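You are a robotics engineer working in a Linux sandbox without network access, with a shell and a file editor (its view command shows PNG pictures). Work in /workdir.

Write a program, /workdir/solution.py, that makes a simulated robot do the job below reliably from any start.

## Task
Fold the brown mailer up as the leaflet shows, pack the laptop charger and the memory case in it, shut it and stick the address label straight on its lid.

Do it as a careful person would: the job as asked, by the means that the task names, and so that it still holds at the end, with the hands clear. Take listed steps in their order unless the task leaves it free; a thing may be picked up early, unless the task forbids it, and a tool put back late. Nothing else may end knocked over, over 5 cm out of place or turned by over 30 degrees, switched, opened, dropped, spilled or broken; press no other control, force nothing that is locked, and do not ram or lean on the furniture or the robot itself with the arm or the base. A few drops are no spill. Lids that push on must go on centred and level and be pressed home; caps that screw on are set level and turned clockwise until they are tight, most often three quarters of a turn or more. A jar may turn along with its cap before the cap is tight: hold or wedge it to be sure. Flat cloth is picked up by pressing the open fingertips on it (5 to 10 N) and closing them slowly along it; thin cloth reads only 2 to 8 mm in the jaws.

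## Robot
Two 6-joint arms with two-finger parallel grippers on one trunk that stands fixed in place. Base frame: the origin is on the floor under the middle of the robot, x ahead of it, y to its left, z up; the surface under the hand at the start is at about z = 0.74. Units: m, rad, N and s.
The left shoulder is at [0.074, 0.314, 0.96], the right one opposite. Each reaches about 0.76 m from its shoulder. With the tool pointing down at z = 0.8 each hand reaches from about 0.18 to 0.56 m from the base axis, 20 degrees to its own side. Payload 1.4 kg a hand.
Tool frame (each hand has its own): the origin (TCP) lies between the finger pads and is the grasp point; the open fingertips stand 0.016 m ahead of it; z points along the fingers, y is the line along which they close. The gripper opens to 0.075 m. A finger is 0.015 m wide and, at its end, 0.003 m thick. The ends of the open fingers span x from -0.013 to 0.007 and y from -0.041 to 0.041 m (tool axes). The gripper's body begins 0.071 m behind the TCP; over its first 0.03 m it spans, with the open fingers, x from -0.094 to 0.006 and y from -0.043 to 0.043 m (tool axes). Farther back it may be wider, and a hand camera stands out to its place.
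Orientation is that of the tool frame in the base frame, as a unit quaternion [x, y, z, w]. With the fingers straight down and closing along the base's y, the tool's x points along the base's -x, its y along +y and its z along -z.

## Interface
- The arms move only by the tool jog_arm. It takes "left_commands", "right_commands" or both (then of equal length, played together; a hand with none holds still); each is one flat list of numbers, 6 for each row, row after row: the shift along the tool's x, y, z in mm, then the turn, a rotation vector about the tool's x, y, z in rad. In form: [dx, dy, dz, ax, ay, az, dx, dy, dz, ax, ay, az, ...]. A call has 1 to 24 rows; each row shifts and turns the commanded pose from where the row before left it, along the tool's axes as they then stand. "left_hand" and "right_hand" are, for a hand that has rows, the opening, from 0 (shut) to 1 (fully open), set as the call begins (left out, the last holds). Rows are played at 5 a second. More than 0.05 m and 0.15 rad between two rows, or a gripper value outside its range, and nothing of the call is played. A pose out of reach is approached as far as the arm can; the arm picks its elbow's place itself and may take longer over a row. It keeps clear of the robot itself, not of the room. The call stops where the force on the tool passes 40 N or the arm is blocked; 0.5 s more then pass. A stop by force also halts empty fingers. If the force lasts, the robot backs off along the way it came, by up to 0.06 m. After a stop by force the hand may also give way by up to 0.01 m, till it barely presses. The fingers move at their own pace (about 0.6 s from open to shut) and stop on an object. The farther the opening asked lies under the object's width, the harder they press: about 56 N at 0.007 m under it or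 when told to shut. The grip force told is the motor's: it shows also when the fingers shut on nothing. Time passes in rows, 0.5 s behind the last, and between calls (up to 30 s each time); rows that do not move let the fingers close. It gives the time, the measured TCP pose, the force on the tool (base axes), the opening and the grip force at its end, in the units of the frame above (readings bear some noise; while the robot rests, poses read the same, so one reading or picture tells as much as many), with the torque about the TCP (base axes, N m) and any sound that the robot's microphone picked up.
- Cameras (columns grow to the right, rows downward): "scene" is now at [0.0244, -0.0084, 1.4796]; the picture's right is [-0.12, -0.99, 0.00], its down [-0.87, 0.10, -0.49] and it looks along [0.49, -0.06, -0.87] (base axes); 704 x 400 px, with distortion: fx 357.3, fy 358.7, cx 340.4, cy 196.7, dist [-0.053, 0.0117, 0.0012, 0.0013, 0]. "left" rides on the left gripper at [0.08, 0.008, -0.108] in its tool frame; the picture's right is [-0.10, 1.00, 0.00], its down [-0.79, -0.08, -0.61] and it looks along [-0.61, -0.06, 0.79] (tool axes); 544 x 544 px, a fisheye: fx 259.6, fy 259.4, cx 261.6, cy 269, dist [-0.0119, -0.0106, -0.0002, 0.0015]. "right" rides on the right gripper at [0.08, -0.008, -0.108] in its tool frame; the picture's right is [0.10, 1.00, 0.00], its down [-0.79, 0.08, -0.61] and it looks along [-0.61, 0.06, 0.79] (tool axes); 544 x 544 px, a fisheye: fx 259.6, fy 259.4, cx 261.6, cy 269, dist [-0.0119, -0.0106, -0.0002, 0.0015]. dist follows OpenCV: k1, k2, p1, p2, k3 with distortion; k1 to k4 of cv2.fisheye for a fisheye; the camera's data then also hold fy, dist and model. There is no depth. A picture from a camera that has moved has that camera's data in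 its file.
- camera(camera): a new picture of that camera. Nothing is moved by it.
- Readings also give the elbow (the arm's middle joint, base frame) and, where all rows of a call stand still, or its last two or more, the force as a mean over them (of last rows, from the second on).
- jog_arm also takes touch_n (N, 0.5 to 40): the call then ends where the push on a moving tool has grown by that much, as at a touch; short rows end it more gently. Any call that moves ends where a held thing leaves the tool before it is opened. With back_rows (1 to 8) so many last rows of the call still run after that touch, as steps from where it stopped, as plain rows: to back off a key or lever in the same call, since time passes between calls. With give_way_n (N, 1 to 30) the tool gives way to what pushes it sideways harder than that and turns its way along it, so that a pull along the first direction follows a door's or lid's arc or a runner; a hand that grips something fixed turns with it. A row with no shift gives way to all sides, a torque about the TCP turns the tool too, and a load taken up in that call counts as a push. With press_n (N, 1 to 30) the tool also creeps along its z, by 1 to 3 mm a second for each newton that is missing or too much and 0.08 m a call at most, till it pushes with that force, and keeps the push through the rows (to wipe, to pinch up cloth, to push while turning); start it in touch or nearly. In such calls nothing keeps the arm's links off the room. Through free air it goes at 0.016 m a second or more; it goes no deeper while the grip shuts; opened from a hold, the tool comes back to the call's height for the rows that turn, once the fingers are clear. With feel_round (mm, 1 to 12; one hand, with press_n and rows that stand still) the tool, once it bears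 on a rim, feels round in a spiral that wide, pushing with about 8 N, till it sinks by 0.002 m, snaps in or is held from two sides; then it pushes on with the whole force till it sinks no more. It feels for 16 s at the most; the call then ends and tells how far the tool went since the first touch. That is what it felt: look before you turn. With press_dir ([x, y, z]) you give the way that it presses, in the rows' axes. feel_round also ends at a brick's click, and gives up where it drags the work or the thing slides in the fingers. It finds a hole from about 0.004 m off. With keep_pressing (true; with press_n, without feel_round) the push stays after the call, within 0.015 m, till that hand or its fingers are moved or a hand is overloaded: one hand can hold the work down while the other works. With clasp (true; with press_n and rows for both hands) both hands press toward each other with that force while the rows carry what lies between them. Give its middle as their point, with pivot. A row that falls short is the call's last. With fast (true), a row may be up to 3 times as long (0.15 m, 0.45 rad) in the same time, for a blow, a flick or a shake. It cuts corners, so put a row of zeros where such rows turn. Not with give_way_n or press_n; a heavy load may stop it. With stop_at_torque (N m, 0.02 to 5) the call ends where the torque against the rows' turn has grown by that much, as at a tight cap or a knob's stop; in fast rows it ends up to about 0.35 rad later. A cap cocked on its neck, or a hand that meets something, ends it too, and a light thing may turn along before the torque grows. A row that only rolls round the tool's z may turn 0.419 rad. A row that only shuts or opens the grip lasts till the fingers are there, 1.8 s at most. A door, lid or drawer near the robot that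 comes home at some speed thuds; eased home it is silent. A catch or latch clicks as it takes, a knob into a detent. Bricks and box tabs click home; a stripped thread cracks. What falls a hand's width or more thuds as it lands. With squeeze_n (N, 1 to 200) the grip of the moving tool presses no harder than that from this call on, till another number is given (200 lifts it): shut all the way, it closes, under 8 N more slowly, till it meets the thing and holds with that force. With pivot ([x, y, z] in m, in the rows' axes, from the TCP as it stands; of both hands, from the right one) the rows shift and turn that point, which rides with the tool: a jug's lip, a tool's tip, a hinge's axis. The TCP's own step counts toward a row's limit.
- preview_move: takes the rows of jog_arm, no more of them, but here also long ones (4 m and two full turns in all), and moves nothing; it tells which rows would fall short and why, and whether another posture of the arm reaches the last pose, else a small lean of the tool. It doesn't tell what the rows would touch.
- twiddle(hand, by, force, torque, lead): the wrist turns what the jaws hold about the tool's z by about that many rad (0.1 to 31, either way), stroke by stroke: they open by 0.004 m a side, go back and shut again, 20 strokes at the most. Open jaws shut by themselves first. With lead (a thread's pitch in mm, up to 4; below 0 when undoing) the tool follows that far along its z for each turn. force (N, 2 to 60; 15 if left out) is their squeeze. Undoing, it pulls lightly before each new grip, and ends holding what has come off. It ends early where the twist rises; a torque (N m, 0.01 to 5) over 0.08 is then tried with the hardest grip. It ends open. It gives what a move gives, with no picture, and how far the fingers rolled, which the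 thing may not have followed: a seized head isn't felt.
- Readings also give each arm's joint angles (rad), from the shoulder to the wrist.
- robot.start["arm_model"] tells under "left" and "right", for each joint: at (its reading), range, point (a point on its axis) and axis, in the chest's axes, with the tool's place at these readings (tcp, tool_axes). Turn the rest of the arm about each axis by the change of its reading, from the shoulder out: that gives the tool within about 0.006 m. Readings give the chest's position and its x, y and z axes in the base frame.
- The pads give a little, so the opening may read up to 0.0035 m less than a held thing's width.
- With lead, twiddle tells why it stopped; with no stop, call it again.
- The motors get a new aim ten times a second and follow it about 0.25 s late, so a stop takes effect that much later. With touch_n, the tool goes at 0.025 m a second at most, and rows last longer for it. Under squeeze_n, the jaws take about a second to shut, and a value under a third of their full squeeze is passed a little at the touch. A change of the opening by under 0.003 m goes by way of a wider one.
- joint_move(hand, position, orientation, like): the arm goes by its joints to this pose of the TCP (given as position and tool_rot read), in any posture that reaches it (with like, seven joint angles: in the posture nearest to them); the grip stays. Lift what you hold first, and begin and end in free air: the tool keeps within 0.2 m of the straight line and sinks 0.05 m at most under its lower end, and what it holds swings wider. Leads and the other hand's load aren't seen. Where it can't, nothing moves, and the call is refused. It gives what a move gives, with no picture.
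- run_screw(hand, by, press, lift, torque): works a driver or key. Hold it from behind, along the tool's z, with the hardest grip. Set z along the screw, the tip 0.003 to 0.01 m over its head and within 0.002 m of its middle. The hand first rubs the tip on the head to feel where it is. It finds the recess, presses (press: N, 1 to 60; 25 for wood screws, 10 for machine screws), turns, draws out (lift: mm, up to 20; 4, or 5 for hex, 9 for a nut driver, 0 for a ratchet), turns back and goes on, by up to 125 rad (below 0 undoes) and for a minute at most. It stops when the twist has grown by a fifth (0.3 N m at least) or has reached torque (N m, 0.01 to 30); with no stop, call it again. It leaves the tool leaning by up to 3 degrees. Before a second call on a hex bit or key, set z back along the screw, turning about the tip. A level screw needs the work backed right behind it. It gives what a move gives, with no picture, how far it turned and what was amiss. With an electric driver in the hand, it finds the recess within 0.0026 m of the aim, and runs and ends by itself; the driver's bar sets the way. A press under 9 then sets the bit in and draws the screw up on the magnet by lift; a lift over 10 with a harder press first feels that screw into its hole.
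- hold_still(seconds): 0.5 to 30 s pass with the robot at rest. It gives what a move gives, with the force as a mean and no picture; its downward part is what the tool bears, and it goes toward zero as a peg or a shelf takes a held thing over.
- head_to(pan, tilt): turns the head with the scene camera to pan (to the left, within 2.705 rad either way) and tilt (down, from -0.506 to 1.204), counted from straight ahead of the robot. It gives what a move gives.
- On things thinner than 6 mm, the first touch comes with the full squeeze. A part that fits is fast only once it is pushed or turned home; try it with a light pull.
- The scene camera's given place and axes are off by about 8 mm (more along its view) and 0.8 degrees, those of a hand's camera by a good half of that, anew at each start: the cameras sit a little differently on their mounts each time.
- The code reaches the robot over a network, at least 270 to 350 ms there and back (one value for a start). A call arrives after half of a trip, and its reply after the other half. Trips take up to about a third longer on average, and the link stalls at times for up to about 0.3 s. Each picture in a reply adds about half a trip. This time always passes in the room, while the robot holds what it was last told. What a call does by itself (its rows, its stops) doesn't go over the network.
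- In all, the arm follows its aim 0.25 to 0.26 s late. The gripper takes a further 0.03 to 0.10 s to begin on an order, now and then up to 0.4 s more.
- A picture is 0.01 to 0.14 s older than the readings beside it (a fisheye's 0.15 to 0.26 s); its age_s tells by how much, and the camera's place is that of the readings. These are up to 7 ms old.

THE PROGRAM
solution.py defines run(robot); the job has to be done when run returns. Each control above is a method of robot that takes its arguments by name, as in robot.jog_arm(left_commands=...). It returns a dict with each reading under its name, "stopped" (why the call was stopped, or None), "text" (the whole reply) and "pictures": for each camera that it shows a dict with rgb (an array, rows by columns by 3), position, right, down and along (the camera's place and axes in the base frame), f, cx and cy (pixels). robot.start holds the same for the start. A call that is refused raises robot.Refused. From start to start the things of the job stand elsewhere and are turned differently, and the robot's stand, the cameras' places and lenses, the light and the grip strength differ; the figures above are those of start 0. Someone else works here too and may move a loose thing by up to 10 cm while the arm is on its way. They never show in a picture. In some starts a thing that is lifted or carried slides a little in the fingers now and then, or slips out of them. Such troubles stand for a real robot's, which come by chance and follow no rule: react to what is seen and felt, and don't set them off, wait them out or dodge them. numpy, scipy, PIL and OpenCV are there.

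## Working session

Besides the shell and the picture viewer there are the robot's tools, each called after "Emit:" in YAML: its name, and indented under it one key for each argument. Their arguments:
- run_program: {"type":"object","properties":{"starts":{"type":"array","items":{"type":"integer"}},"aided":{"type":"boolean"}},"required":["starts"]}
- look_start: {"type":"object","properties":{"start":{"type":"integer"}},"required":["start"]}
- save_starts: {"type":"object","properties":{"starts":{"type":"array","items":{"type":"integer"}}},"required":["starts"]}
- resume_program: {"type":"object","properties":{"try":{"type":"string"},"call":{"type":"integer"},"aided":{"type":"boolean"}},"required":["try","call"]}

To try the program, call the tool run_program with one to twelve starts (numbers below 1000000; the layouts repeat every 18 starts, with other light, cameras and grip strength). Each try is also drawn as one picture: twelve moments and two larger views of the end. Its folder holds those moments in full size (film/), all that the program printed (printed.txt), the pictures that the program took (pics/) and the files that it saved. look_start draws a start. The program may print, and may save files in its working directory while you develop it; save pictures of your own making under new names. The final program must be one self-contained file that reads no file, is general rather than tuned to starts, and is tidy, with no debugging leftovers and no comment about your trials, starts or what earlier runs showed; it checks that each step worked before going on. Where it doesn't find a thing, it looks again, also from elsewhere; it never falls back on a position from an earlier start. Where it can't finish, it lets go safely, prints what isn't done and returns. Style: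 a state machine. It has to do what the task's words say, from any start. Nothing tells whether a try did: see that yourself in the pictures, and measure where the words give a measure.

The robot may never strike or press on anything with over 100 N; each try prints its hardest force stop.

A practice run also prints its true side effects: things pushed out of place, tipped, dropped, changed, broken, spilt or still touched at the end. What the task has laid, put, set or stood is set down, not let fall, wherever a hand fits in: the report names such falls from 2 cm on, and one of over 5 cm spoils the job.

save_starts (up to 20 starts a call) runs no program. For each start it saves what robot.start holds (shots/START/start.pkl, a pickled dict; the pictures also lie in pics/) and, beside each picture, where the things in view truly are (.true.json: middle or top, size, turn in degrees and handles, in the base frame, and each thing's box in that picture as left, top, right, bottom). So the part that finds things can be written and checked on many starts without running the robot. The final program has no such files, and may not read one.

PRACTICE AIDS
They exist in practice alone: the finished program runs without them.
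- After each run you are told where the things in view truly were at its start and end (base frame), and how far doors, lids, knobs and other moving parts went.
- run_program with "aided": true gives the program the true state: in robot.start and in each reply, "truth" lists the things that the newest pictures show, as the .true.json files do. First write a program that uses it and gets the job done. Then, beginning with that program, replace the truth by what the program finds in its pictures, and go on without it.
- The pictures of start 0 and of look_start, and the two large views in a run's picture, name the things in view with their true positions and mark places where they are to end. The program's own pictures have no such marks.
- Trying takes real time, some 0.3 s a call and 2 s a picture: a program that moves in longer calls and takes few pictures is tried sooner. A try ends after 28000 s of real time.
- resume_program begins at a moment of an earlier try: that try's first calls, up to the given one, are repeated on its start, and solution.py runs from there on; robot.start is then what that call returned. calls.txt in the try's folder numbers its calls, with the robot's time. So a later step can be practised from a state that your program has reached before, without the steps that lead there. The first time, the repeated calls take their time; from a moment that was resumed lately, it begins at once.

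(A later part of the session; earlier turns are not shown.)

```bash
cd /workdir && ls && ls dev sim tmp && cat build.sh && wc -l dev/*.py && cat dev/base.py dev/arm.py
```

```text
__pycache__
build.sh
dev
pics
runs
shots
sim
solution.py
start0
tmp
dev:
arm.py
base.py
blank.py
dbg.py
exp1.py
exp2.py
exp3.py
exp4.py
exp5.py
exp6.py
exp7.py
exp8.py
fold.py
place.py
rig.py

sim:
harness.py
reach.py
replica.py
t1.py
t2.py
t3.py
t4.py

tmp:
a.png
b.png
crop.py
dry.py
fit0.py
fr.py
fused.png
geo.py
kp.py
lay.py
lay2.py
m0.png
m1.png
mont.py
obs5.pkl
ov.py
t1.py
t2.py
t3.py
t4.py
t5.py
t6.py
t7.py
cd /workdir/dev; cat base.py blank.py arm.py rig.py place.py $(ls fold.py see.py pack.py lid.py label.py 2>/dev/null) dbg.py "$@" > ../solution.py; python3 -m py_compile ../solution.py
  117 dev/arm.py
  174 dev/base.py
  129 dev/blank.py
   71 dev/dbg.py
   56 dev/exp1.py
   33 dev/exp2.py
   32 dev/exp3.py
   17 dev/exp4.py
   11 dev/exp5.py
    9 dev/exp6.py
   12 dev/exp7.py
   10 dev/exp8.py
  188 dev/fold.py
   66 dev/place.py
   97 dev/rig.py
 1022 total
import numpy as np
import cv2
from scipy.optimize import least_squares
from scipy.spatial.transform import Rotation as Rot

HANDS = ("left", "right")
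TABLE = 0.74


def unit(v):
    v = np.asarray(v, float)
    return v / np.linalg.norm(v)


def rotvec(v):
    return cv2.Rodrigues(np.asarray(v, float))[0]


def logrot(R):
    return Rot.from_matrix(R).as_rotvec()


def rx(deg):
    return rotvec([np.radians(deg), 0, 0])


def ry(deg):
    return rotvec([0, np.radians(deg), 0])


def rz(deg):
    return rotvec([0, 0, np.radians(deg)])


def frame(p=(0, 0, 0), R=None):
    T = np.eye(4)
    T[:3, 3] = p
    if R is not None:
        T[:3, :3] = R
    return T


def inv(T):
    return frame(-T[:3, :3].T @ T[:3, 3], T[:3, :3].T)


def apply(T, P):
    return np.asarray(P, float) @ T[:3, :3].T + T[:3, 3]


def twist(x):
    return frame(x[:3], rotvec(x[3:6]))


def hinge(point, axis, angle):
    R = rotvec(np.asarray(axis, float) * angle)
    return frame(point - R @ point, R)


def blend(A, B, s):
    turn = logrot(A[:3, :3].T @ B[:3, :3])
    return frame(A[:3, 3] + s * (B[:3, 3] - A[:3, 3]), A[:3, :3] @ rotvec(turn * s))


DOWN = np.diag([-1.0, 1.0, -1.0])


def tool_pose(reply, hand):
    return frame(reply[hand + "_position"], Rot.from_quat(reply[hand + "_tool_rot"]).as_matrix())


class Picture:
    """A picture with its lens model and the camera's pose as the robot gives it."""

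    def __init__(self, data):
        self.rgb = np.asarray(data["rgb"])
        self.fisheye = data.get("model") == "fisheye"
        self.f = np.array([data["f"], data.get("fy", data["f"])], float)
        self.c = np.array([data["cx"], data["cy"]], float)
        self.dist = np.asarray(data.get("dist", np.zeros(5)), float)
        axes = np.array([data["right"], data["down"], data["along"]], float).T
        self.pose = frame(data["position"], Rot.from_matrix(axes).as_matrix())

    def pixels(self, P):
        """Pixels of points given in the camera's frame."""
        x, y, z = P[..., 0], P[..., 1], P[..., 2]
        k = self.dist
        if self.fisheye:
            r = np.hypot(x, y) + 1e-12
            t = np.arctan2(r, z)
            t2 = np.minimum(t * t, 2.0)
            s = t * (1 + t2 * (k[0] + t2 * (k[1] + t2 * (k[2] + t2 * k[3])))) / r
            return np.stack([x * s, y * s], -1) * self.f + self.c
        z = np.maximum(z, 1e-3)
        x, y = x / z, y / z
        r2 = np.minimum(x * x + y * y, 3.0)
        s = 1 + r2 * (k[0] + r2 * (k[1] + r2 * k[4]))
        u = x * s + 2 * k[2] * x * y + k[3] * (r2 + 2 * x * x)
        v = y * s + k[2] * (r2 + 2 * y * y) + 2 * k[3] * x * y
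        return np.stack([u, v], -1) * self.f + self.c

    def project(self, P, pose=None):
        return self.pixels(apply(inv(self.pose if pose is None else pose), P))

    def rays(self, uv):
        """Unit rays, in the camera's frame, through the pixels."""
        uv = np.asarray(uv, float).reshape(-1, 1, 2)
        K = np.array([[self.f[0], 0, self.c[0]], [0, self.f[1], self.c[1]], [0, 0, 1]])
        if self.fisheye:
            xy = cv2.fisheye.undistortPoints(uv, K, self.dist[:4])
        else:
            xy = cv2.undistortPoints(uv, K, self.dist)
        d = np.c_[xy.reshape(-1, 2), np.ones(len(uv))]
        return d / np.linalg.norm(d, axis=1, keepdims=True)

    def on_level(self, uv, z, pose=None):
        pose = self.pose if pose is None else pose
        d = self.rays(uv) @ pose[:3, :3].T
        return pose[:3, 3] + d * ((z - pose[2, 3]) / d[:, 2])[:, None]

    def inside(self, uv, margin=4):
        h, w = self.rgb.shape[:2]
        ok = (uv[..., 0] > margin) & (uv[..., 0] < w - margin) & (uv[..., 1] > margin) & (uv[..., 1] < h - margin)
        if self.fisheye:
            ok &= np.linalg.norm(uv - self.c, axis=-1) < 272 - margin
        return ok

    def top_view(self, plane, xs, ys, pose=None):
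        """The picture redrawn on a plane: rows follow ys, columns xs. Also gives where it is valid."""
        X, Y = np.meshgrid(xs, ys)
        uv = self.project(apply(plane, np.stack([X, Y, 0 * X], -1)), pose).astype(np.float32)
        return cv2.remap(self.rgb, uv[..., 0], uv[..., 1], cv2.INTER_LINEAR), self.inside(uv)


class Chain:
    """Kinematics of one arm, from the robot's own arm model."""

    def __init__(self, start, hand):
        model = start["arm_model"][hand]
        chest = frame(start["chest position"], np.array(start["chest axes"], float).T)
        self.used = [i for i, a in enumerate(model["axis"]) if np.any(a)]
        self.at = np.array(model["at"])[self.used]
        self.range = np.array(model["range"])[self.used]
        self.points = apply(chest, np.array(model["point"])[self.used])
        self.axes = np.array([chest[:3, :3] @ unit(model["axis"][i]) for i in self.used])
        self.tool = chest @ frame(model["tcp"], Rot.from_matrix(np.array(model["tool_axes"]).T).as_matrix())

    def forward(self, q):
        """The tool's pose, and each joint's point and axis."""
        T = np.eye(4)
        points, axes = [], []
        for p, a, d in zip(self.points, self.axes, q - self.at):
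            points.append(apply(T, p))
            axes.append(T[:3, :3] @ a)
            T = T @ hinge(p, a, d)
        return T @ self.tool, np.array(points), np.array(axes)

    def inverse(self, goal, q, limits=None):
        """Joint angles near q that come closest to the pose, and how far (m) it is missed."""
        low, high = (self.range if limits is None else limits).T
        q = np.clip(q, low, high)
        for _ in range(40):
            T, points, axes = self.forward(q)
            e = np.r_[goal[:3, 3] - T[:3, 3], 0.05 * logrot(goal[:3, :3] @ T[:3, :3].T)]
            J = np.c_[np.cross(axes, T[:3, 3] - points), 0.05 * axes].T
            dq = np.linalg.solve(J.T @ J + 1e-6 * np.eye(6), J.T @ e)
            blocked = ((q <= low) & (dq < 0)) | ((q >= high) & (dq > 0))
            if blocked.any():
                J[:, blocked] = 0
                dq = np.linalg.solve(J.T @ J + 1e-6 * np.eye(6), J.T @ e)
            if np.abs(dq).max() < 2e-5:
                break
            q = np.clip(q + dq / max(1, np.abs(dq).max() / 0.3), low, high)
        return q, float(np.linalg.norm(e))


# ---------------------------------------------------------------- the arms
TIP = np.array([0.001, 0, 0.016])
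STIFFNESS = np.array([80, 80, 80, 30, 11.5, 10.0])
STRETCHED = 0.6     # the elbow is kept bent by this much
FRICTION = np.array([0.2, 0.36, 0.25, 0.08, 0.04, 0.035])


class Arm:
    """One arm: the pose last commanded, and a model of how the true pose differs from the one read."""

    def __init__(self, start, hand):
        self.hand = hand
        self.side = 1 if hand == "left" else -1
        self.chain = Chain(start, hand)
        self.errors = np.zeros(22)      # joint offsets (6), compliances (4), the camera's seat (6), the arm's foot (6)
        self.seat = None
        self.read(start)
        self.rest()

    def rest(self):
        """The command lies where the arm is."""
        self.command, self.aimed, self.lead = self.reading, self.q, np.zeros(6)

    def leading(self, angles):
        """Commands that run ahead of these angles by as much as friction holds the joints back."""
        commands = []
        for q in angles:
            self.lead = np.clip(self.lead + 6 * (q - self.aimed), -FRICTION / STIFFNESS, FRICTION / STIFFNESS)
            self.aimed = q
            commands.append(q + self.lead)
        return commands

    def read(self, reply):
        self.reading = tool_pose(reply, self.hand)
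        angles = np.array(reply[self.hand + "_joint angles"])[self.chain.used]
        self.q = self.chain.inverse(self.reading, angles)[0]
        self.force = np.array(reply[self.hand + "_ft_force"])
        self.torque = np.array(reply[self.hand + "_wrist_torque"])
        self.width = reply[self.hand + "_gripper_width"]
        self.squeeze = reply[self.hand + "_gripper_force"]

    def loads(self, q):
        """Torque of the arm's own weight about each joint."""
        T, points, axes = self.chain.forward(q)
        masses = [(1, 1.5, (points[1] + points[2]) / 2), (2, 1.0, (points[2] + points[3]) / 2),
                  (3, 0.5, points[4]), (5, 1.0, apply(T, [-0.044, 0, -0.11]))]
        torque = np.zeros(6)
        for last, mass, at in masses:
            arm = at - points[:last + 1]
            torque[:last + 1] += 9.81 * mass * (axes[:last + 1, 1] * arm[:, 0] - axes[:last + 1, 0] * arm[:, 1])
        return torque

    def bend(self, q, errors=None):
        errors = self.errors if errors is None else errors
        return errors[:6] + np.r_[0, errors[6:10], 0] * self.loads(q)

    def foot(self, errors=None):
        errors = self.errors if errors is None else errors
        return frame(self.chain.points[0]) @ twist(errors[16:]) @ frame(-self.chain.points[0])

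    def true_pose(self, q=None, errors=None):
        q = self.q if q is None else q
        return self.foot(errors) @ self.chain.forward(q + self.bend(q, errors))[0]

    def camera_pose(self, q=None, errors=None):
        errors = self.errors if errors is None else errors
        return self.true_pose(q, errors) @ self.seat @ twist(errors[10:16])

    def solve(self, goal, q):
        """Motor angles that truly put the tool at the goal, and how far it is missed."""
        limits = self.chain.range + [0.04, -0.04]
        limits[2, 0] = STRETCHED
        bend = self.bend(q)
        true, miss = self.chain.inverse(inv(self.foot()) @ goal, q + bend, limits + bend[:, None])
        return true - self.bend(true - bend), miss

    def pushing(self, pose, force):
        """The pose to aim at so that the soft arm rests at the given one while its tip pushes with that force."""
        q = self.solve(pose, self.aimed)[0]
        T, points, axes = self.chain.forward(q)
        return self.true_pose(q + np.cross(axes, apply(T, TIP) - points) @ force / STIFFNESS)

    @property
    def goal(self):
        """The true pose that the present command stands for."""
        return self.true_pose(self.aimed)


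ERROR_MEAN = np.r_[[0] * 6, 0.0008, 0, 0.007, 0.003, [0] * 12]
ERROR_SPREAD = np.r_[[0.012] * 3, [0.05] * 3, 0.001, 0.001, 0.003, 0.003, [0.003] * 3, [0.006] * 3,
                     [0.008] * 3, [0.015] * 3]


def calibrate(arms, box, views):
    """Fits both arms' errors and the blank's pose to hand pictures: (arm, angles, camera in box, information)."""
    weights = [np.linalg.cholesky(np.linalg.inv(4 * np.linalg.inv(H) + np.diag([4e-4] * 3 + [2e-3] * 3) ** 2)).T
               for *_, H in views]
    mean = np.r_[0, 0, 0, ERROR_MEAN, ERROR_MEAN]
    spread = np.r_[0.015, 0.015, 0.03, ERROR_SPREAD, ERROR_SPREAD]

    def unpack(x):
        return box @ twist([x[0], x[1], 0, 0, 0, x[2]]), dict(zip(HANDS, (x[3:25], x[25:])))

    def residual(x):
        moved, errors = unpack(x)
        gaps = [inv(moved @ seen) @ arm.camera_pose(q, errors[arm.hand]) for arm, q, seen, _ in views]
        return np.concatenate([w @ np.r_[g[:3, 3], logrot(g[:3, :3])] for w, g in zip(weights, gaps)]
                              + [(x - mean) / spread])

    x = least_squares(residual, mean, x_scale=spread, max_nfev=8).x
    x = least_squares(residual, x, x_scale=spread, loss="soft_l1", f_scale=2.0, max_nfev=6).x
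    fitted, errors = unpack(x)
    for h in HANDS:
        arms[h].errors = errors[h]
    return fitted, np.abs(residual(x)[:6 * len(views)]).reshape(-1, 6).max(1)
```

```bash
cd /workdir && cat dev/rig.py dev/place.py dev/fold.py dev/dbg.py dev/exp8.py dev/exp5.py
```

```text
class Rig:
    """The robot, moved by true poses of its tools."""

    def __init__(self, robot):
        self.robot = robot
        self.arms = {h: Arm(robot.start, h) for h in HANDS}
        for h, arm in self.arms.items():
            arm.seat = inv(arm.reading) @ Picture(robot.start["pictures"][h]).pose
        self.reply = robot.start

    def note(self, reply):
        self.reply = reply
        for arm in self.arms.values():
            arm.read(reply)
        return reply

    def wait(self, seconds=0.5):
        return self.note(self.robot.hold_still(seconds=seconds))

    def at(self, hand, tip, axes, finger=0.0, push=None):
        """The pose with the fingertip at that place (mm, box frame), pushing with that force.

        Everything is given as for the right hand, and mirrored for the left. finger: the tip's offset along the tool's y.
        """
        flip = np.array([-self.arms[hand].side, 1, 1])
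        place = (np.asarray(tip, float) - axes @ (1000 * TIP + [0, finger, 0])) / 1000
        pose = self.box @ frame(flip * place, flip[:, None] * axes * flip[[1, 0, 2]])
        return pose if push is None else self.arms[hand].pushing(pose, self.box[:3, :3] @ (flip * push))

    def tip(self, hand, finger=0.0):
        """Where the fingertip is, in the terms of at()."""
        arm = self.arms[hand]
        return 1000 * apply(inv(self.box) @ arm.true_pose(), TIP - [0, arm.side * finger / 1000, 0]) * [-arm.side, 1, 1]

    def picture(self, camera):
        return Picture(self.robot.camera(camera=camera)["pictures"][camera])

    def move(self, paths, speed=0.2, grip=None, rest=0, **options):
        """Leads each hand through its true poses, the hands in step. Gives the reason if it was stopped."""
        paths = {h: [self.arms[h].goal] + list(p) for h, p in paths.items()}
        legs = max(len(p) for p in paths.values()) - 1
        paths = {h: p + p[-1:] * (legs + 1 - len(p)) for h, p in paths.items()}
        angles = {h: [self.arms[h].aimed] for h in paths}
        step, turn = min(speed / 5, 0.036), min(0.05 + speed * 0.4, 0.11)
        for k in range(legs):
            gaps = [inv(p[k]) @ p[k + 1] for p in paths.values()]
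            n = max(max(np.linalg.norm(g[:3, 3]) / step, np.linalg.norm(logrot(g[:3, :3])) / turn) for g in gaps)
            n = max(1, int(np.ceil(n - 1e-3)))
            for h, p in paths.items():
                for i in range(1, n + 1):
                    q, miss = self.arms[h].solve(blend(p[k], p[k + 1], i / n), angles[h][-1])
                    if miss > 0.003 and i == n: say('MISS', h, k, round(miss * 1000), q * 57.3)
                    if miss > 0.025:
                        raise Trouble(f"the {h} hand cannot reach {np.round(p[k + 1][:3, 3], 3)}")
                    angles[h].append(q)
        for q in angles.values():
            q += q[-1:] * rest
        total = len(next(iter(angles.values()))) - 1
        size = int(np.ceil(total / np.ceil(total / 24)))
        for first in range(0, total, size):
            stopped = self.play({h: q[first + 1:first + size + 1] for h, q in angles.items()}, grip or {}, options)
            if stopped:
                return stopped
        return None

    def play(self, angles, grip, options):
        """One call of jog_arm, which also keeps track of where the commands now lie."""
        call, poses = dict(options), {}
        for h, qs in angles.items():
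            arm = self.arms[h]
            poses[h] = [arm.command] + [arm.chain.forward(q)[0] for q in arm.leading(qs)]
            steps = [inv(a) @ b for a, b in zip(poses[h], poses[h][1:])]
            call[h + "_commands"] = [float(v) for d in steps for v in np.r_[d[:3, 3] * 1000, logrot(d[:3, :3])]]
            if h in grip:
                call[h + "_hand"] = float(np.clip(grip[h] / 0.075, 0, 1))
        reply = self.note(self.robot.jog_arm(**call))
        stopped = reply["stopped"]
        for h, qs in angles.items():
            arm = self.arms[h]
            short = f"{h} hand out of reach" in reply["text"]
            if stopped or short or "press_n" in options:
                arm.rest()
                stopped = stopped or ("out of reach" if short else None)
            else:
                arm.command = poses[h][-1]
        return stopped


def facing(camera, out=0.0, back=0.0):
    """Tool axes in the box frame: fingers down, the camera towards that bearing, the wrist leaning out and back."""
    return ry(out) @ rx(back) @ rz(camera + 180) @ DOWN


class Trouble(Exception):
    """A step did not work."""


# ---------------------------------------------------------------- getting ready
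def level(pose):
    """The pose laid flat on the table."""
    return frame([pose[0, 3], pose[1, 3], TABLE], rz(np.degrees(np.arctan2(pose[1, 0], pose[0, 0]))))


def park(rig):
    rig.move({h: [frame([0.28, arm.side * 0.42, 1.0], DOWN)] for h, arm in rig.arms.items()})


def see_blank(rig):
    picture = rig.picture("scene")
    box = find_blank(picture)[0]
    camera, _, share = fit_blank(picture, inv(box) @ picture.pose)
    return box, share


def drag(rig, goal):
    """Slides the flat blank to the goal with a fingertip on each side wall."""
    start, axes, spot = rig.box, facing(0, 5, 0), np.array([132, 35, 0])

    def poses(box, z, push=None):
        rig.box = box
        return {h: rig.at(h, spot + [0, 0, z], axes, push=push) for h in HANDS}

    def pulling(s, pull):
        here, ahead = poses(blend(start, goal, s), 3), poses(blend(start, goal, s + 0.01), 3)
        return {h: rig.arms[h].pushing(here[h], pull * unit(ahead[h][:3, 3] - here[h][:3, 3]) + [0, 0, -10]) for h in HANDS}

    def go(steps, **options):
        rig.move({h: [step[h] for step in steps] for h in HANDS}, **options)

    go([poses(start, 120), poses(start, 25)], grip=dict.fromkeys(HANDS, 0))
    go([poses(start, -5), poses(start, 3, (0, 0, -10))], speed=0.1)
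    show(rig, 'down', *HANDS)
    go([pulling(s, 4.5) for s in np.linspace(0, 1, 5)], speed=0.08, rest=1)
    show(rig, 'dragged', *HANDS)
    here = {h: arm.true_pose() for h, arm in rig.arms.items()}
    go([here, {h: frame([0, 0, 0.03]) @ here[h] for h in HANDS}, poses(goal, 120)], speed=0.15)
    show(rig, 'off', *HANDS)


def calibrate_hands(rig):
    views = []
    centre = rig.box[:3, 3]
    for h, arm in rig.arms.items():
        s = arm.side
        for p, yaw, pitch, roll in [((0.02, 0.08, 0.87), 0, 0, 0), ((-0.02, 0.02, 0.81), 45, 0, 0),
                                    ((0.02, 0.0, 0.81), 0, -20, 0), ((0.04, 0.04, 0.82), -90, -20, 0),
                                    ((0.06, 0.03, 0.82), -120, 0, 0), ((-0.02, 0.12, 0.81), -30, 20, 0),
                                    ((-0.02, 0.12, 0.81), -30, 0, -25)]:
            pose = frame([centre[0] + p[0], centre[1] + s * p[1], p[2]], rz(s * yaw) @ ry(pitch) @ rx(-s * roll) @ DOWN)
            try:
                rig.move({h: [pose]}, rest=1)
            except Trouble as e:
                say(e)
                continue
            picture = shot(rig, h, 'cal')
            camera, information, share = fit_blank(picture, inv(rig.box) @ picture.pose)
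            if share > 0.45:
                views.append((arm, arm.q, camera, information))
        rig.move({h: [frame([0.33, s * 0.28, 0.92], DOWN)]}, grip={h: 0})
    rig.box, misfit = calibrate(rig.arms, rig.box, views)
    say('cal', rig.box[:3, 3] * 1000, misfit)


# ---------------------------------------------------------------- folding
# Places are in mm in the box frame, written for the right hand (Rig.at mirrors them for the left).
OTHER = {"left": "right", "right": "left"}
TOP = 1000 * CARD


def cs(deg):
    return np.cos(np.radians(deg)), np.sin(np.radians(deg))


def stand_by(rig, hand):
    return rig.at(hand, (230, -40, 170), facing(-30, 10))


def bear_down(rig, hand, force):
    """Presses down with that force from where the hand touches."""
    arm = rig.arms[hand]
    rig.move({hand: [arm.pushing(arm.true_pose(), np.array([0, 0, -force]))]}, speed=0.15)


def hold(rig, hand, spot, axes, force=22, over=100):
    """Pins the mailer to the table with the shut fingers."""
    x, y = spot
    rig.move({hand: [rig.at(hand, (x, y, over), axes)]}, grip={hand: 0})
    rig.move({hand: [rig.at(hand, (x, y, 20), axes), rig.at(hand, (x, y, -2), axes)]}, speed=0.15)
    bear_down(rig, hand, force)
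    show(rig, 'hold', hand)


def let_go(rig, hand, lift=100):
    """Takes the load off without shifting what the hand rests on, and lifts the hand."""
    here = rig.arms[hand].true_pose()
    rig.move({hand: [here, frame([0, 0, lift / 1000]) @ here]}, speed=0.15)


def nick(rig, hand, edge, camera, outward, length, lean=0, force=21):
    """Starts a crease: one fingertip pins the blank, the other pad takes the panel's edge, and the hand rolls.

    outward: the bearing from the crease to the edge, length: how far that is.
    """
    arm, way, edge = rig.arms[hand], np.append(cs(outward), 0), np.append(edge, 0.0)
    finger = np.sign(facing(camera)[:, 1] @ way)

    def axes(roll):
        return rz(outward) @ ry(-roll) @ facing(camera - outward, 0, lean)

    def by_pad(span, roll, gap=0.0, z=0, force=20):
        return rig.at(hand, edge + gap * way + [0, 0, z], axes(roll), finger * span / 2, (0, 0, -force))

    def by_pin(roll):
        return rig.at(hand, edge - length * way + [0, 0, TOP], axes(roll), -finger * length / 2, (0, 0, -force))

    rig.move({hand: [by_pad(75, -2.5, 6, z, 0) for z in (90, 18, 9, 5, 2, 0, -2)]}, grip={hand: 0.075})
    rig.move({hand: [by_pad(75, -2.5, 6)]}, speed=0.12)
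    show(rig, f'down {rig.tip(hand, finger * 37.3)}', hand, pic=True)
    rig.move({hand: [by_pad(52, -2.5, -5)] * 3 + [by_pad(52, -8, -3, force=15)]}, grip={hand: 0.052}, speed=0.06)
    edge += ((rig.tip(hand, finger * 500 * arm.width) - edge) @ way) * way
    show(rig, f"felt {arm.squeeze} {edge}", hand, pic=True)
    rig.move({hand: [by_pad(75, -8, -2, force=15)] * 3 + [by_pad(75, -2.5)]}, grip={hand: 0.075}, speed=0.06)
    show(rig, f'open {rig.tip(hand, finger * 37.3)}', hand, pic=True)
    rig.move({hand: [by_pin(-2.5)] * 2 + [by_pin(r) for r in np.arange(3.5, 42, 6)]}, grip={hand: (length - 1.5) / 1000})
    show(rig, f"roll {arm.squeeze}", hand, pic=True)
    rig.move({hand: [by_pin(r) for r in (30, 15)]})
    here = arm.true_pose()
    rig.move({hand: [here, frame([0, 0, 0.004]) @ here]}, speed=0.15)
    rig.move({hand: [frame([0, 0, z]) @ here for z in (0.006, 0.008, 0.03, 0.1)]}, grip={hand: 0.075})
    show(rig, 'nicked', hand)


def on_wall(side, x, angle, r, off):
    """The place r along the front (-1) or back (1) wall when it is raised by the angle, and off its outer face."""
    c, s = cs(angle)
    return np.array([x, side * (61.5 + r * c + off * s), 1.4 + r * s - off * c])


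def wall_push(side, angle):
    c, s = cs(angle)
    return np.interp(angle, (10, 110, 144), (0, 5, 10)) * np.array([0, -side * s, c])


def raise_back(rig, hand):
    holder = OTHER[hand]

    def pose(tip, lean, yaw, roll, push=None):
        return rig.at(hand, tip, rz(yaw) @ facing(-90, lean) @ rz(roll), push=push)

    def behind(x, angle, r, *turns):
        return pose(on_wall(1, x, angle, r, 6), *turns, push=wall_push(1, angle) * min(1, 55 / r) ** 2)

    rig.move({hand: [rig.at(hand, (190, 100, 110), facing(-60, 30)), pose((185, 180, 50), 58, -28, 0)]}, grip={hand: 0})
    hold(rig, holder, (40, -36), facing(0, 0, 28), 26)
    rig.move({hand: [pose((165, 192, 5), 58, -28, 0)]}, speed=0.1)
    show(rig, 'beside', hand, pic=True)
    rig.move({hand: [pose((112, 198, 5), 58, -28, 0)]}, speed=0.08)
    show(rig, 'under', hand, pic=True)
    rig.move({hand: [behind(104, 14, 134, 60, -24, 10), behind(100, 28, 128, 64, -18, 22), behind(100, 50, 120, 70, -4, 35), behind(96, 70, 112, 70, 8, 25)]}, speed=0.1)
    show(rig, 'lift', hand, pic=True)
    rig.move({hand: [behind(88, 78, 90, 68, 12, 20), behind(72, 85, 58, 65, 12, 12)]}, speed=0.1)
    show(rig, 'slide', hand, pic=True)
    rig.move({hand: [behind(70, 100, 52, 60, 8, 0), behind(70, 118, 52, 55, 0, -8), behind(70, 144, 52, 52, -5, -15)]}, speed=0.1)
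    show(rig, 'over', hand, holder, pic=True)
    rig.wait(8)
    rig.move({hand: [pose(on_wall(1, 72, a, 54, 8), *turns) for a, *turns in ((115, 55, 0, -8), (90, 62, 10, 10), (62, 66, 10, 22))]
              + [pose((185, 115, 70), 58, -5, 5), rig.at(hand, (230, 40, 130), facing(-60, 25)), stand_by(rig, hand)]}, speed=0.15)
    let_go(rig, holder, 120)
    rig.move({holder: [stand_by(rig, holder)]})
    show(rig, 'back done', hand, pic=True)


def raise_front(rig, hand):
    holder = OTHER[hand]
    axes = facing(0, 30, 4)

    def ahead(z, push=None, y=-134):
        return rig.at(hand, (76, y, z), axes, 37.5, push)

    def pad(angle, push=None):
        tip = on_wall(-1, 76, angle, 63, 1.4) - [0, 0, 12] if angle <= 90 else on_wall(-1, 76, angle, 53, 1.4)
        return rig.at(hand, tip, axes, 37.5, push)

    rig.move({hand: [ahead(90, y=-110), ahead(60)]}, grip={hand: 0.075})
    hold(rig, holder, (8, 15), facing(-90, 18, 20), 22, 120)
    rig.move({hand: [ahead(20), ahead(4)]}, speed=0.1)
    show(rig, 'before', hand, pic=True)
    for a in (15, 30, 45, 60, 75, 90):
        rig.move({hand: [pad(a, (0, 3, 1))]}, speed=0.08)
        show(rig, f'{a} {rig.tip(hand, 37.5)}', hand, holder)
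    show(rig, f'upright {rig.tip(hand, 37.5)}', hand, pic=True)
    rig.move({hand: [pad(a, wall_push(-1, a)) for a in (105, 120, 132, 144)]}, speed=0.08)
    show(rig, 'over', hand, holder, pic=True)
    rig.wait(8)
    rig.move({hand: [pad(a) for a in (120, 100, 80, 60)] + [rig.at(hand, (85, -100, 100), axes, 37.5), stand_by(rig, hand)]}, speed=0.15)
    let_go(rig, holder, 130)
    show(rig, 'front done', hand, pic=True)


def hold_middle(rig, hand):
    hold(rig, hand, (15, 5), facing(-90, 18, 18), 22, 120)


def turn_ears(rig, hand):
    def behind(side, angle, axes, force=0.0, off=5, r=45):
        (c, s), (cw, sw) = cs(angle), cs(84)
        inward = np.array([0, -side * sw, cw])
        along, across = c * np.array([1, 0, 0]) + s * inward, c * inward - s * np.array([1, 0, 0])
        return rig.at(hand, on_wall(side, 95, 84, 20, 0) + r * along - off * across, axes, push=force * across)

    back = [(0, -90, 38, 0), (30, -90, 45, 10), (60, -90, 50, 22), (90, -95, 45, 30), (120, -105, 32, 33), (138, -115, 24, 33), (155, -115, 22, 33)]
    rig.move({hand: [rig.at(hand, (190, 70, 120), facing(-80, 30)), rig.at(hand, (162, 92, 70), facing(-90, 38)),
                     behind(1, 0, facing(-90, 38), off=22)]}, grip={hand: 0})
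    show(rig, 'behind', hand, pic=True)
    rig.move({hand: [behind(1, a, facing(*turns), a / 70) for a, *turns in back]}, speed=0.1, rest=5)
    show(rig, 'back ear', hand, pic=True)
    rig.move({hand: [behind(1, a, facing(-110, 28, 30)) for a in (135, 115, 90, 65)] + [rig.at(hand, (140, 0, 85), facing(-120, 20, 15))]}, speed=0.15)
    front = [(0, -150, 10, 8), (30, -145, 12, 10), (60, -130, 15, 10), (90, -115, 18, 6), (120, -100, 16, 2), (138, -90, 12, 0), (150, -90, 12, 0)]
    rig.move({hand: [rig.at(hand, (150, -90, 85), facing(-150, 10, 5)), behind(-1, 0, facing(-150, 10, 5), off=24)]})
    show(rig, 'ahead', hand, pic=True)
    rig.move({hand: [behind(-1, a, facing(*turns), a / 70) for a, *turns in front]}, speed=0.1, rest=5)
    show(rig, 'front ear', hand, pic=True)
    rig.move({hand: [behind(-1, a, facing(-90, 15, 8), r=42) for a in (135, 115, 90, 65)] + [rig.at(hand, (150, -20, 100), facing(-90, 12, 8))]}, speed=0.15)
    show(rig, 'ears done', hand)


def roll_side(rig, hand):
    def inner(x, z, lean, width=0, push=(0, 0), back=20):
        return rig.at(hand, (x, 0, z), facing(-90, lean, back), width / 2, (push[0], 0, push[1]))

    rig.move({hand: [inner(225, 100, 15), inner(245, 35, 30), inner(240, 5, 35)]}, grip={hand: 0})
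    rig.move({hand: [inner(222, 5, 35, push=(-1, 0))]}, speed=0.08)
    show(rig, 'under', hand, pic=True)
    rig.move({hand: [inner(98 + r * c, r * s, 35, push=(-1.5 * s, 1.5 * c)) for (c, s), r in
                     zip(map(cs, (15, 30, 45, 60, 75, 90)), (119, 115, 112, 108, 105, 100))]}, speed=0.1)
    show(rig, 'up', hand, pic=True)
    rig.move({hand: [inner(104, 92, 36, 74, (-1, 0))]}, speed=0.1)
    steps = [((100, 92), (160, 49), (-2, 0)), ((74, 84), (130, 44), (-2.5, -1)), ((58, 70), (107, 41), (-3, -2)), ((56, 56), (104, 38), (-2, -3)),
             ((59, 44), (103, 35), (-1, -3)), ((67, 33), (102, 30), (0, -2)), ((78, 26), (101.5, 26), (0, -1))]
    for within, without, push in steps:
        dx, dz = np.subtract(without, within)
        width = np.hypot(dx, dz)
        rig.move({hand: [inner(*within, np.degrees(np.arctan2(-dz, dx)), width, push, 18)]}, grip={hand: width / 1000}, speed=0.05)
        show(rig, 'roll', hand, pic=True)
    rig.move({hand: [inner(90, 24, 0, 10, back=15)]}, grip={hand: 0.0}, speed=0.06, rest=3, squeeze_n=25)
    show(rig, 'shut', hand, pic=True)
    rig.move({hand: [inner(80, 24, 0, 30, back=15)]}, grip={hand: 0.03}, rest=1, squeeze_n=200)
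    rig.move({hand: [inner(79, 100, 0, 30, back=20)]})
    show(rig, 'side done', hand)


import pickle, time, os, sys, traceback
np.set_printoptions(precision=1, suppress=True, linewidth=200)
LOG = []; DEFL = []; PICS = None
class Counted:
    def __init__(s, robot, n=0): s._r = robot; s.n = n; s.start = robot.start; s.Refused = robot.Refused; s.truth = robot.start.get('truth')
    def __getattr__(s, k):
        f = getattr(s._r, k)
        def g(**a):
            s.n += 1
            r = f(**a)
            s.truth = r.get('truth', s.truth)
            return r
        return g
OUT = []
def say(*a):
    OUT.append(' '.join(str(x) for x in a)); open('out.txt','a').write(OUT[-1]+'\n')
def extras(r):
    return [l[:200] for l in r['text'].split('\n') if not l.startswith(('left_','right_','chest','head','t:')) and 'joints allow' not in l and not l.startswith('stops so far')]
SHORT = {'front wall':'F','back wall':'B','lid':'L','tuck flap':'T'}
for _a in ('left','right'):
    for _n,_k in (('front ear','fe'),('back ear','be'),('outer wall','o'),('wall top','t'),('inner wall','i'),('lid wing','w')): SHORT[_a+' '+_n] = _a[0]+_k
def angles(rig, thr=1.5):
    T = rig.robot.truth or []
    s = ' '.join(sorted(f"{SHORT[t['name'][13:]]}={t['now']:.0f}" for t in T if t['name'][13:] in SHORT and 'now' in t and abs(t['now'])>thr))
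    for t in T:
        if t['name']=='brown mailer': s += f" |{t['centre'][0]*1000:.0f},{t['centre'][1]*1000:.0f},{t['yaw']:.0f}" + (f" tilt{t['tilt']}" if t['tilt']>1 else '')
    return s
def show(rig, tag='', *hands, pic=False):
    o = f"#{rig.robot.n} {tag}"
    for h in hands:
        a = rig.arms[h]; F = (rig.box[:3,:3].T@a.force)*[-a.side,1,1]
        o += f" {h[0]}({','.join(f'{x:.0f}' for x in rig.tip(h))})F({','.join(f'{x:.0f}' for x in F)})w{a.width*1000:.0f}"
    say(o, angles(rig), *extras(rig.reply))
    if pic and PICS: shot(rig, hands[0] if PICS=='hand' else PICS, tag)
_play = Rig.play
def _logged(self, angles, grip, options):
    q0 = {h: self.arms[h].q for h in angles}
    r = _play(self, angles, grip, options)
    for h in angles: a = self.arms[h]; DEFL.append(dict(h=h, n=getattr(self.robot,'n',0), q0=q0[h], path=np.array(angles[h]), lead=a.lead, q=a.q, F=a.force, M=self.reply[h+'_wrist_torque']))
    return r
Rig.play = _logged
def shot(rig, c, tag=''):
    p = rig.robot.camera(camera=c)
    LOG.append(dict(cam=c, tag=tag, n=rig.robot.n, pic=p['pictures'][c], truth=p.get('truth'), q={h:a.q for h,a in rig.arms.items()}, w={h:a.width for h,a in rig.arms.items()}, box=getattr(rig,'box',None)))
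    return Picture(p['pictures'][c])
def state(rig):
    d = {k:v for k,v in rig.__dict__.items() if k not in ('robot','arms')}
    d['reply'] = {k:v for k,v in rig.reply.items() if k!='pictures'}
    return dict(rig=d, arms={h:{k:v for k,v in a.__dict__.items() if k!='chain'} for h,a in rig.arms.items()}, chains={h:a.chain.__dict__ for h,a in rig.arms.items()}, n=rig.robot.n)
def mark(rig, name):
    pickle.dump(state(rig), open(f'cp_{name}.pkl','wb')); say('MARK', name, rig.robot.n, 't', rig.reply['t'])
def restore(robot, path, cls=None):
    d = pickle.load(open(path,'rb')); d = d.get('state', d)
    rig = (cls or Rig).__new__(cls or Rig); rig.__dict__.update(d['rig']); rig.robot = Counted(robot, d['n']); rig.arms = {}
    for h in HANDS:
        a = Arm.__new__(Arm); a.__dict__.update(d['arms'][h]); a.chain = Chain.__new__(Chain); a.chain.__dict__.update(d['chains'][h]); rig.arms[h] = a
    return rig
def run(robot):
    rig = restore(robot, RESUME) if RESUME else Rig(Counted(robot))
    try: go(rig)
    except Exception: say(traceback.format_exc()[-900:])
    finally: pickle.dump(dict(log=LOG, defl=DEFL, state=state(rig)), open('log.pkl','wb'))
def true_box(rig):
    t = {x['name']: x for x in rig.robot.truth}['brown mailer']
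    return frame([t['centre'][0], t['centre'][1], TABLE], rz(t['yaw']))
def cheat(rig, tag=''):
    shot(rig, 'scene', tag)
    if not hasattr(rig, 'off'): rig.off = rig.box @ inv(true_box(rig))
    rig.box = rig.off @ true_box(rig)
RESUME = '/workdir/runs/037_start16/cp_ears.pkl'; PICS=None
def go(rig):
    L, R = HANDS; hand = L
    def pose(tip, lean, yaw, roll, push=None):
        return rig.at(hand, tip, rz(yaw) @ facing(-90, lean) @ rz(roll), push=push)
    rig.move({L: [rig.at(hand, (190, 100, 110), facing(-60, 30)), pose((160, 130, 60), 58, -5, 5), pose(on_wall(1, 75, 60, 50, 12), 62, 8, 15)]})
    show(rig, 'behind', L)
    for a, f in ((80, 1), (90, 2), (95, 4), (100, 8)):
        rig.move({L: [pose(on_wall(1, 75, a, 50, 6), 62, 8, 10, (0, -f, 0))]}, speed=0.06, rest=2); show(rig, f'push{a}', L)
        rig.move({L: [pose(on_wall(1, 75, 60, 50, 12), 62, 8, 15)]}, speed=0.1); show(rig, 'off', L)
RESUME = None
def go(rig):
    park(rig); rig.note(rig.robot.head_to(pan=0, tilt=1.0))
    t = {x['name']: x for x in rig.robot.start['truth']}['brown mailer']
    goal = frame([0.36, 0.04 if t['centre'][1] > -0.05 else -0.08, TABLE], rz(-90))
    for k in range(3):
        shot(rig, 'scene', 'flat')
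        rig.box, share = see_blank(rig); D = inv(goal) @ rig.box; show(rig, f'seen {share:.2f} {D[:2,3]*1000} {np.degrees(logrot(D[:3,:3]))[2]:.1f}')
        if np.abs(D[:2,3]).max() < 0.012 and abs(logrot(D[:3,:3])[2]) < 0.06: break
        drag(rig, goal); park(rig)
    calibrate_hands(rig); show(rig); mark(rig, 'cal')
```

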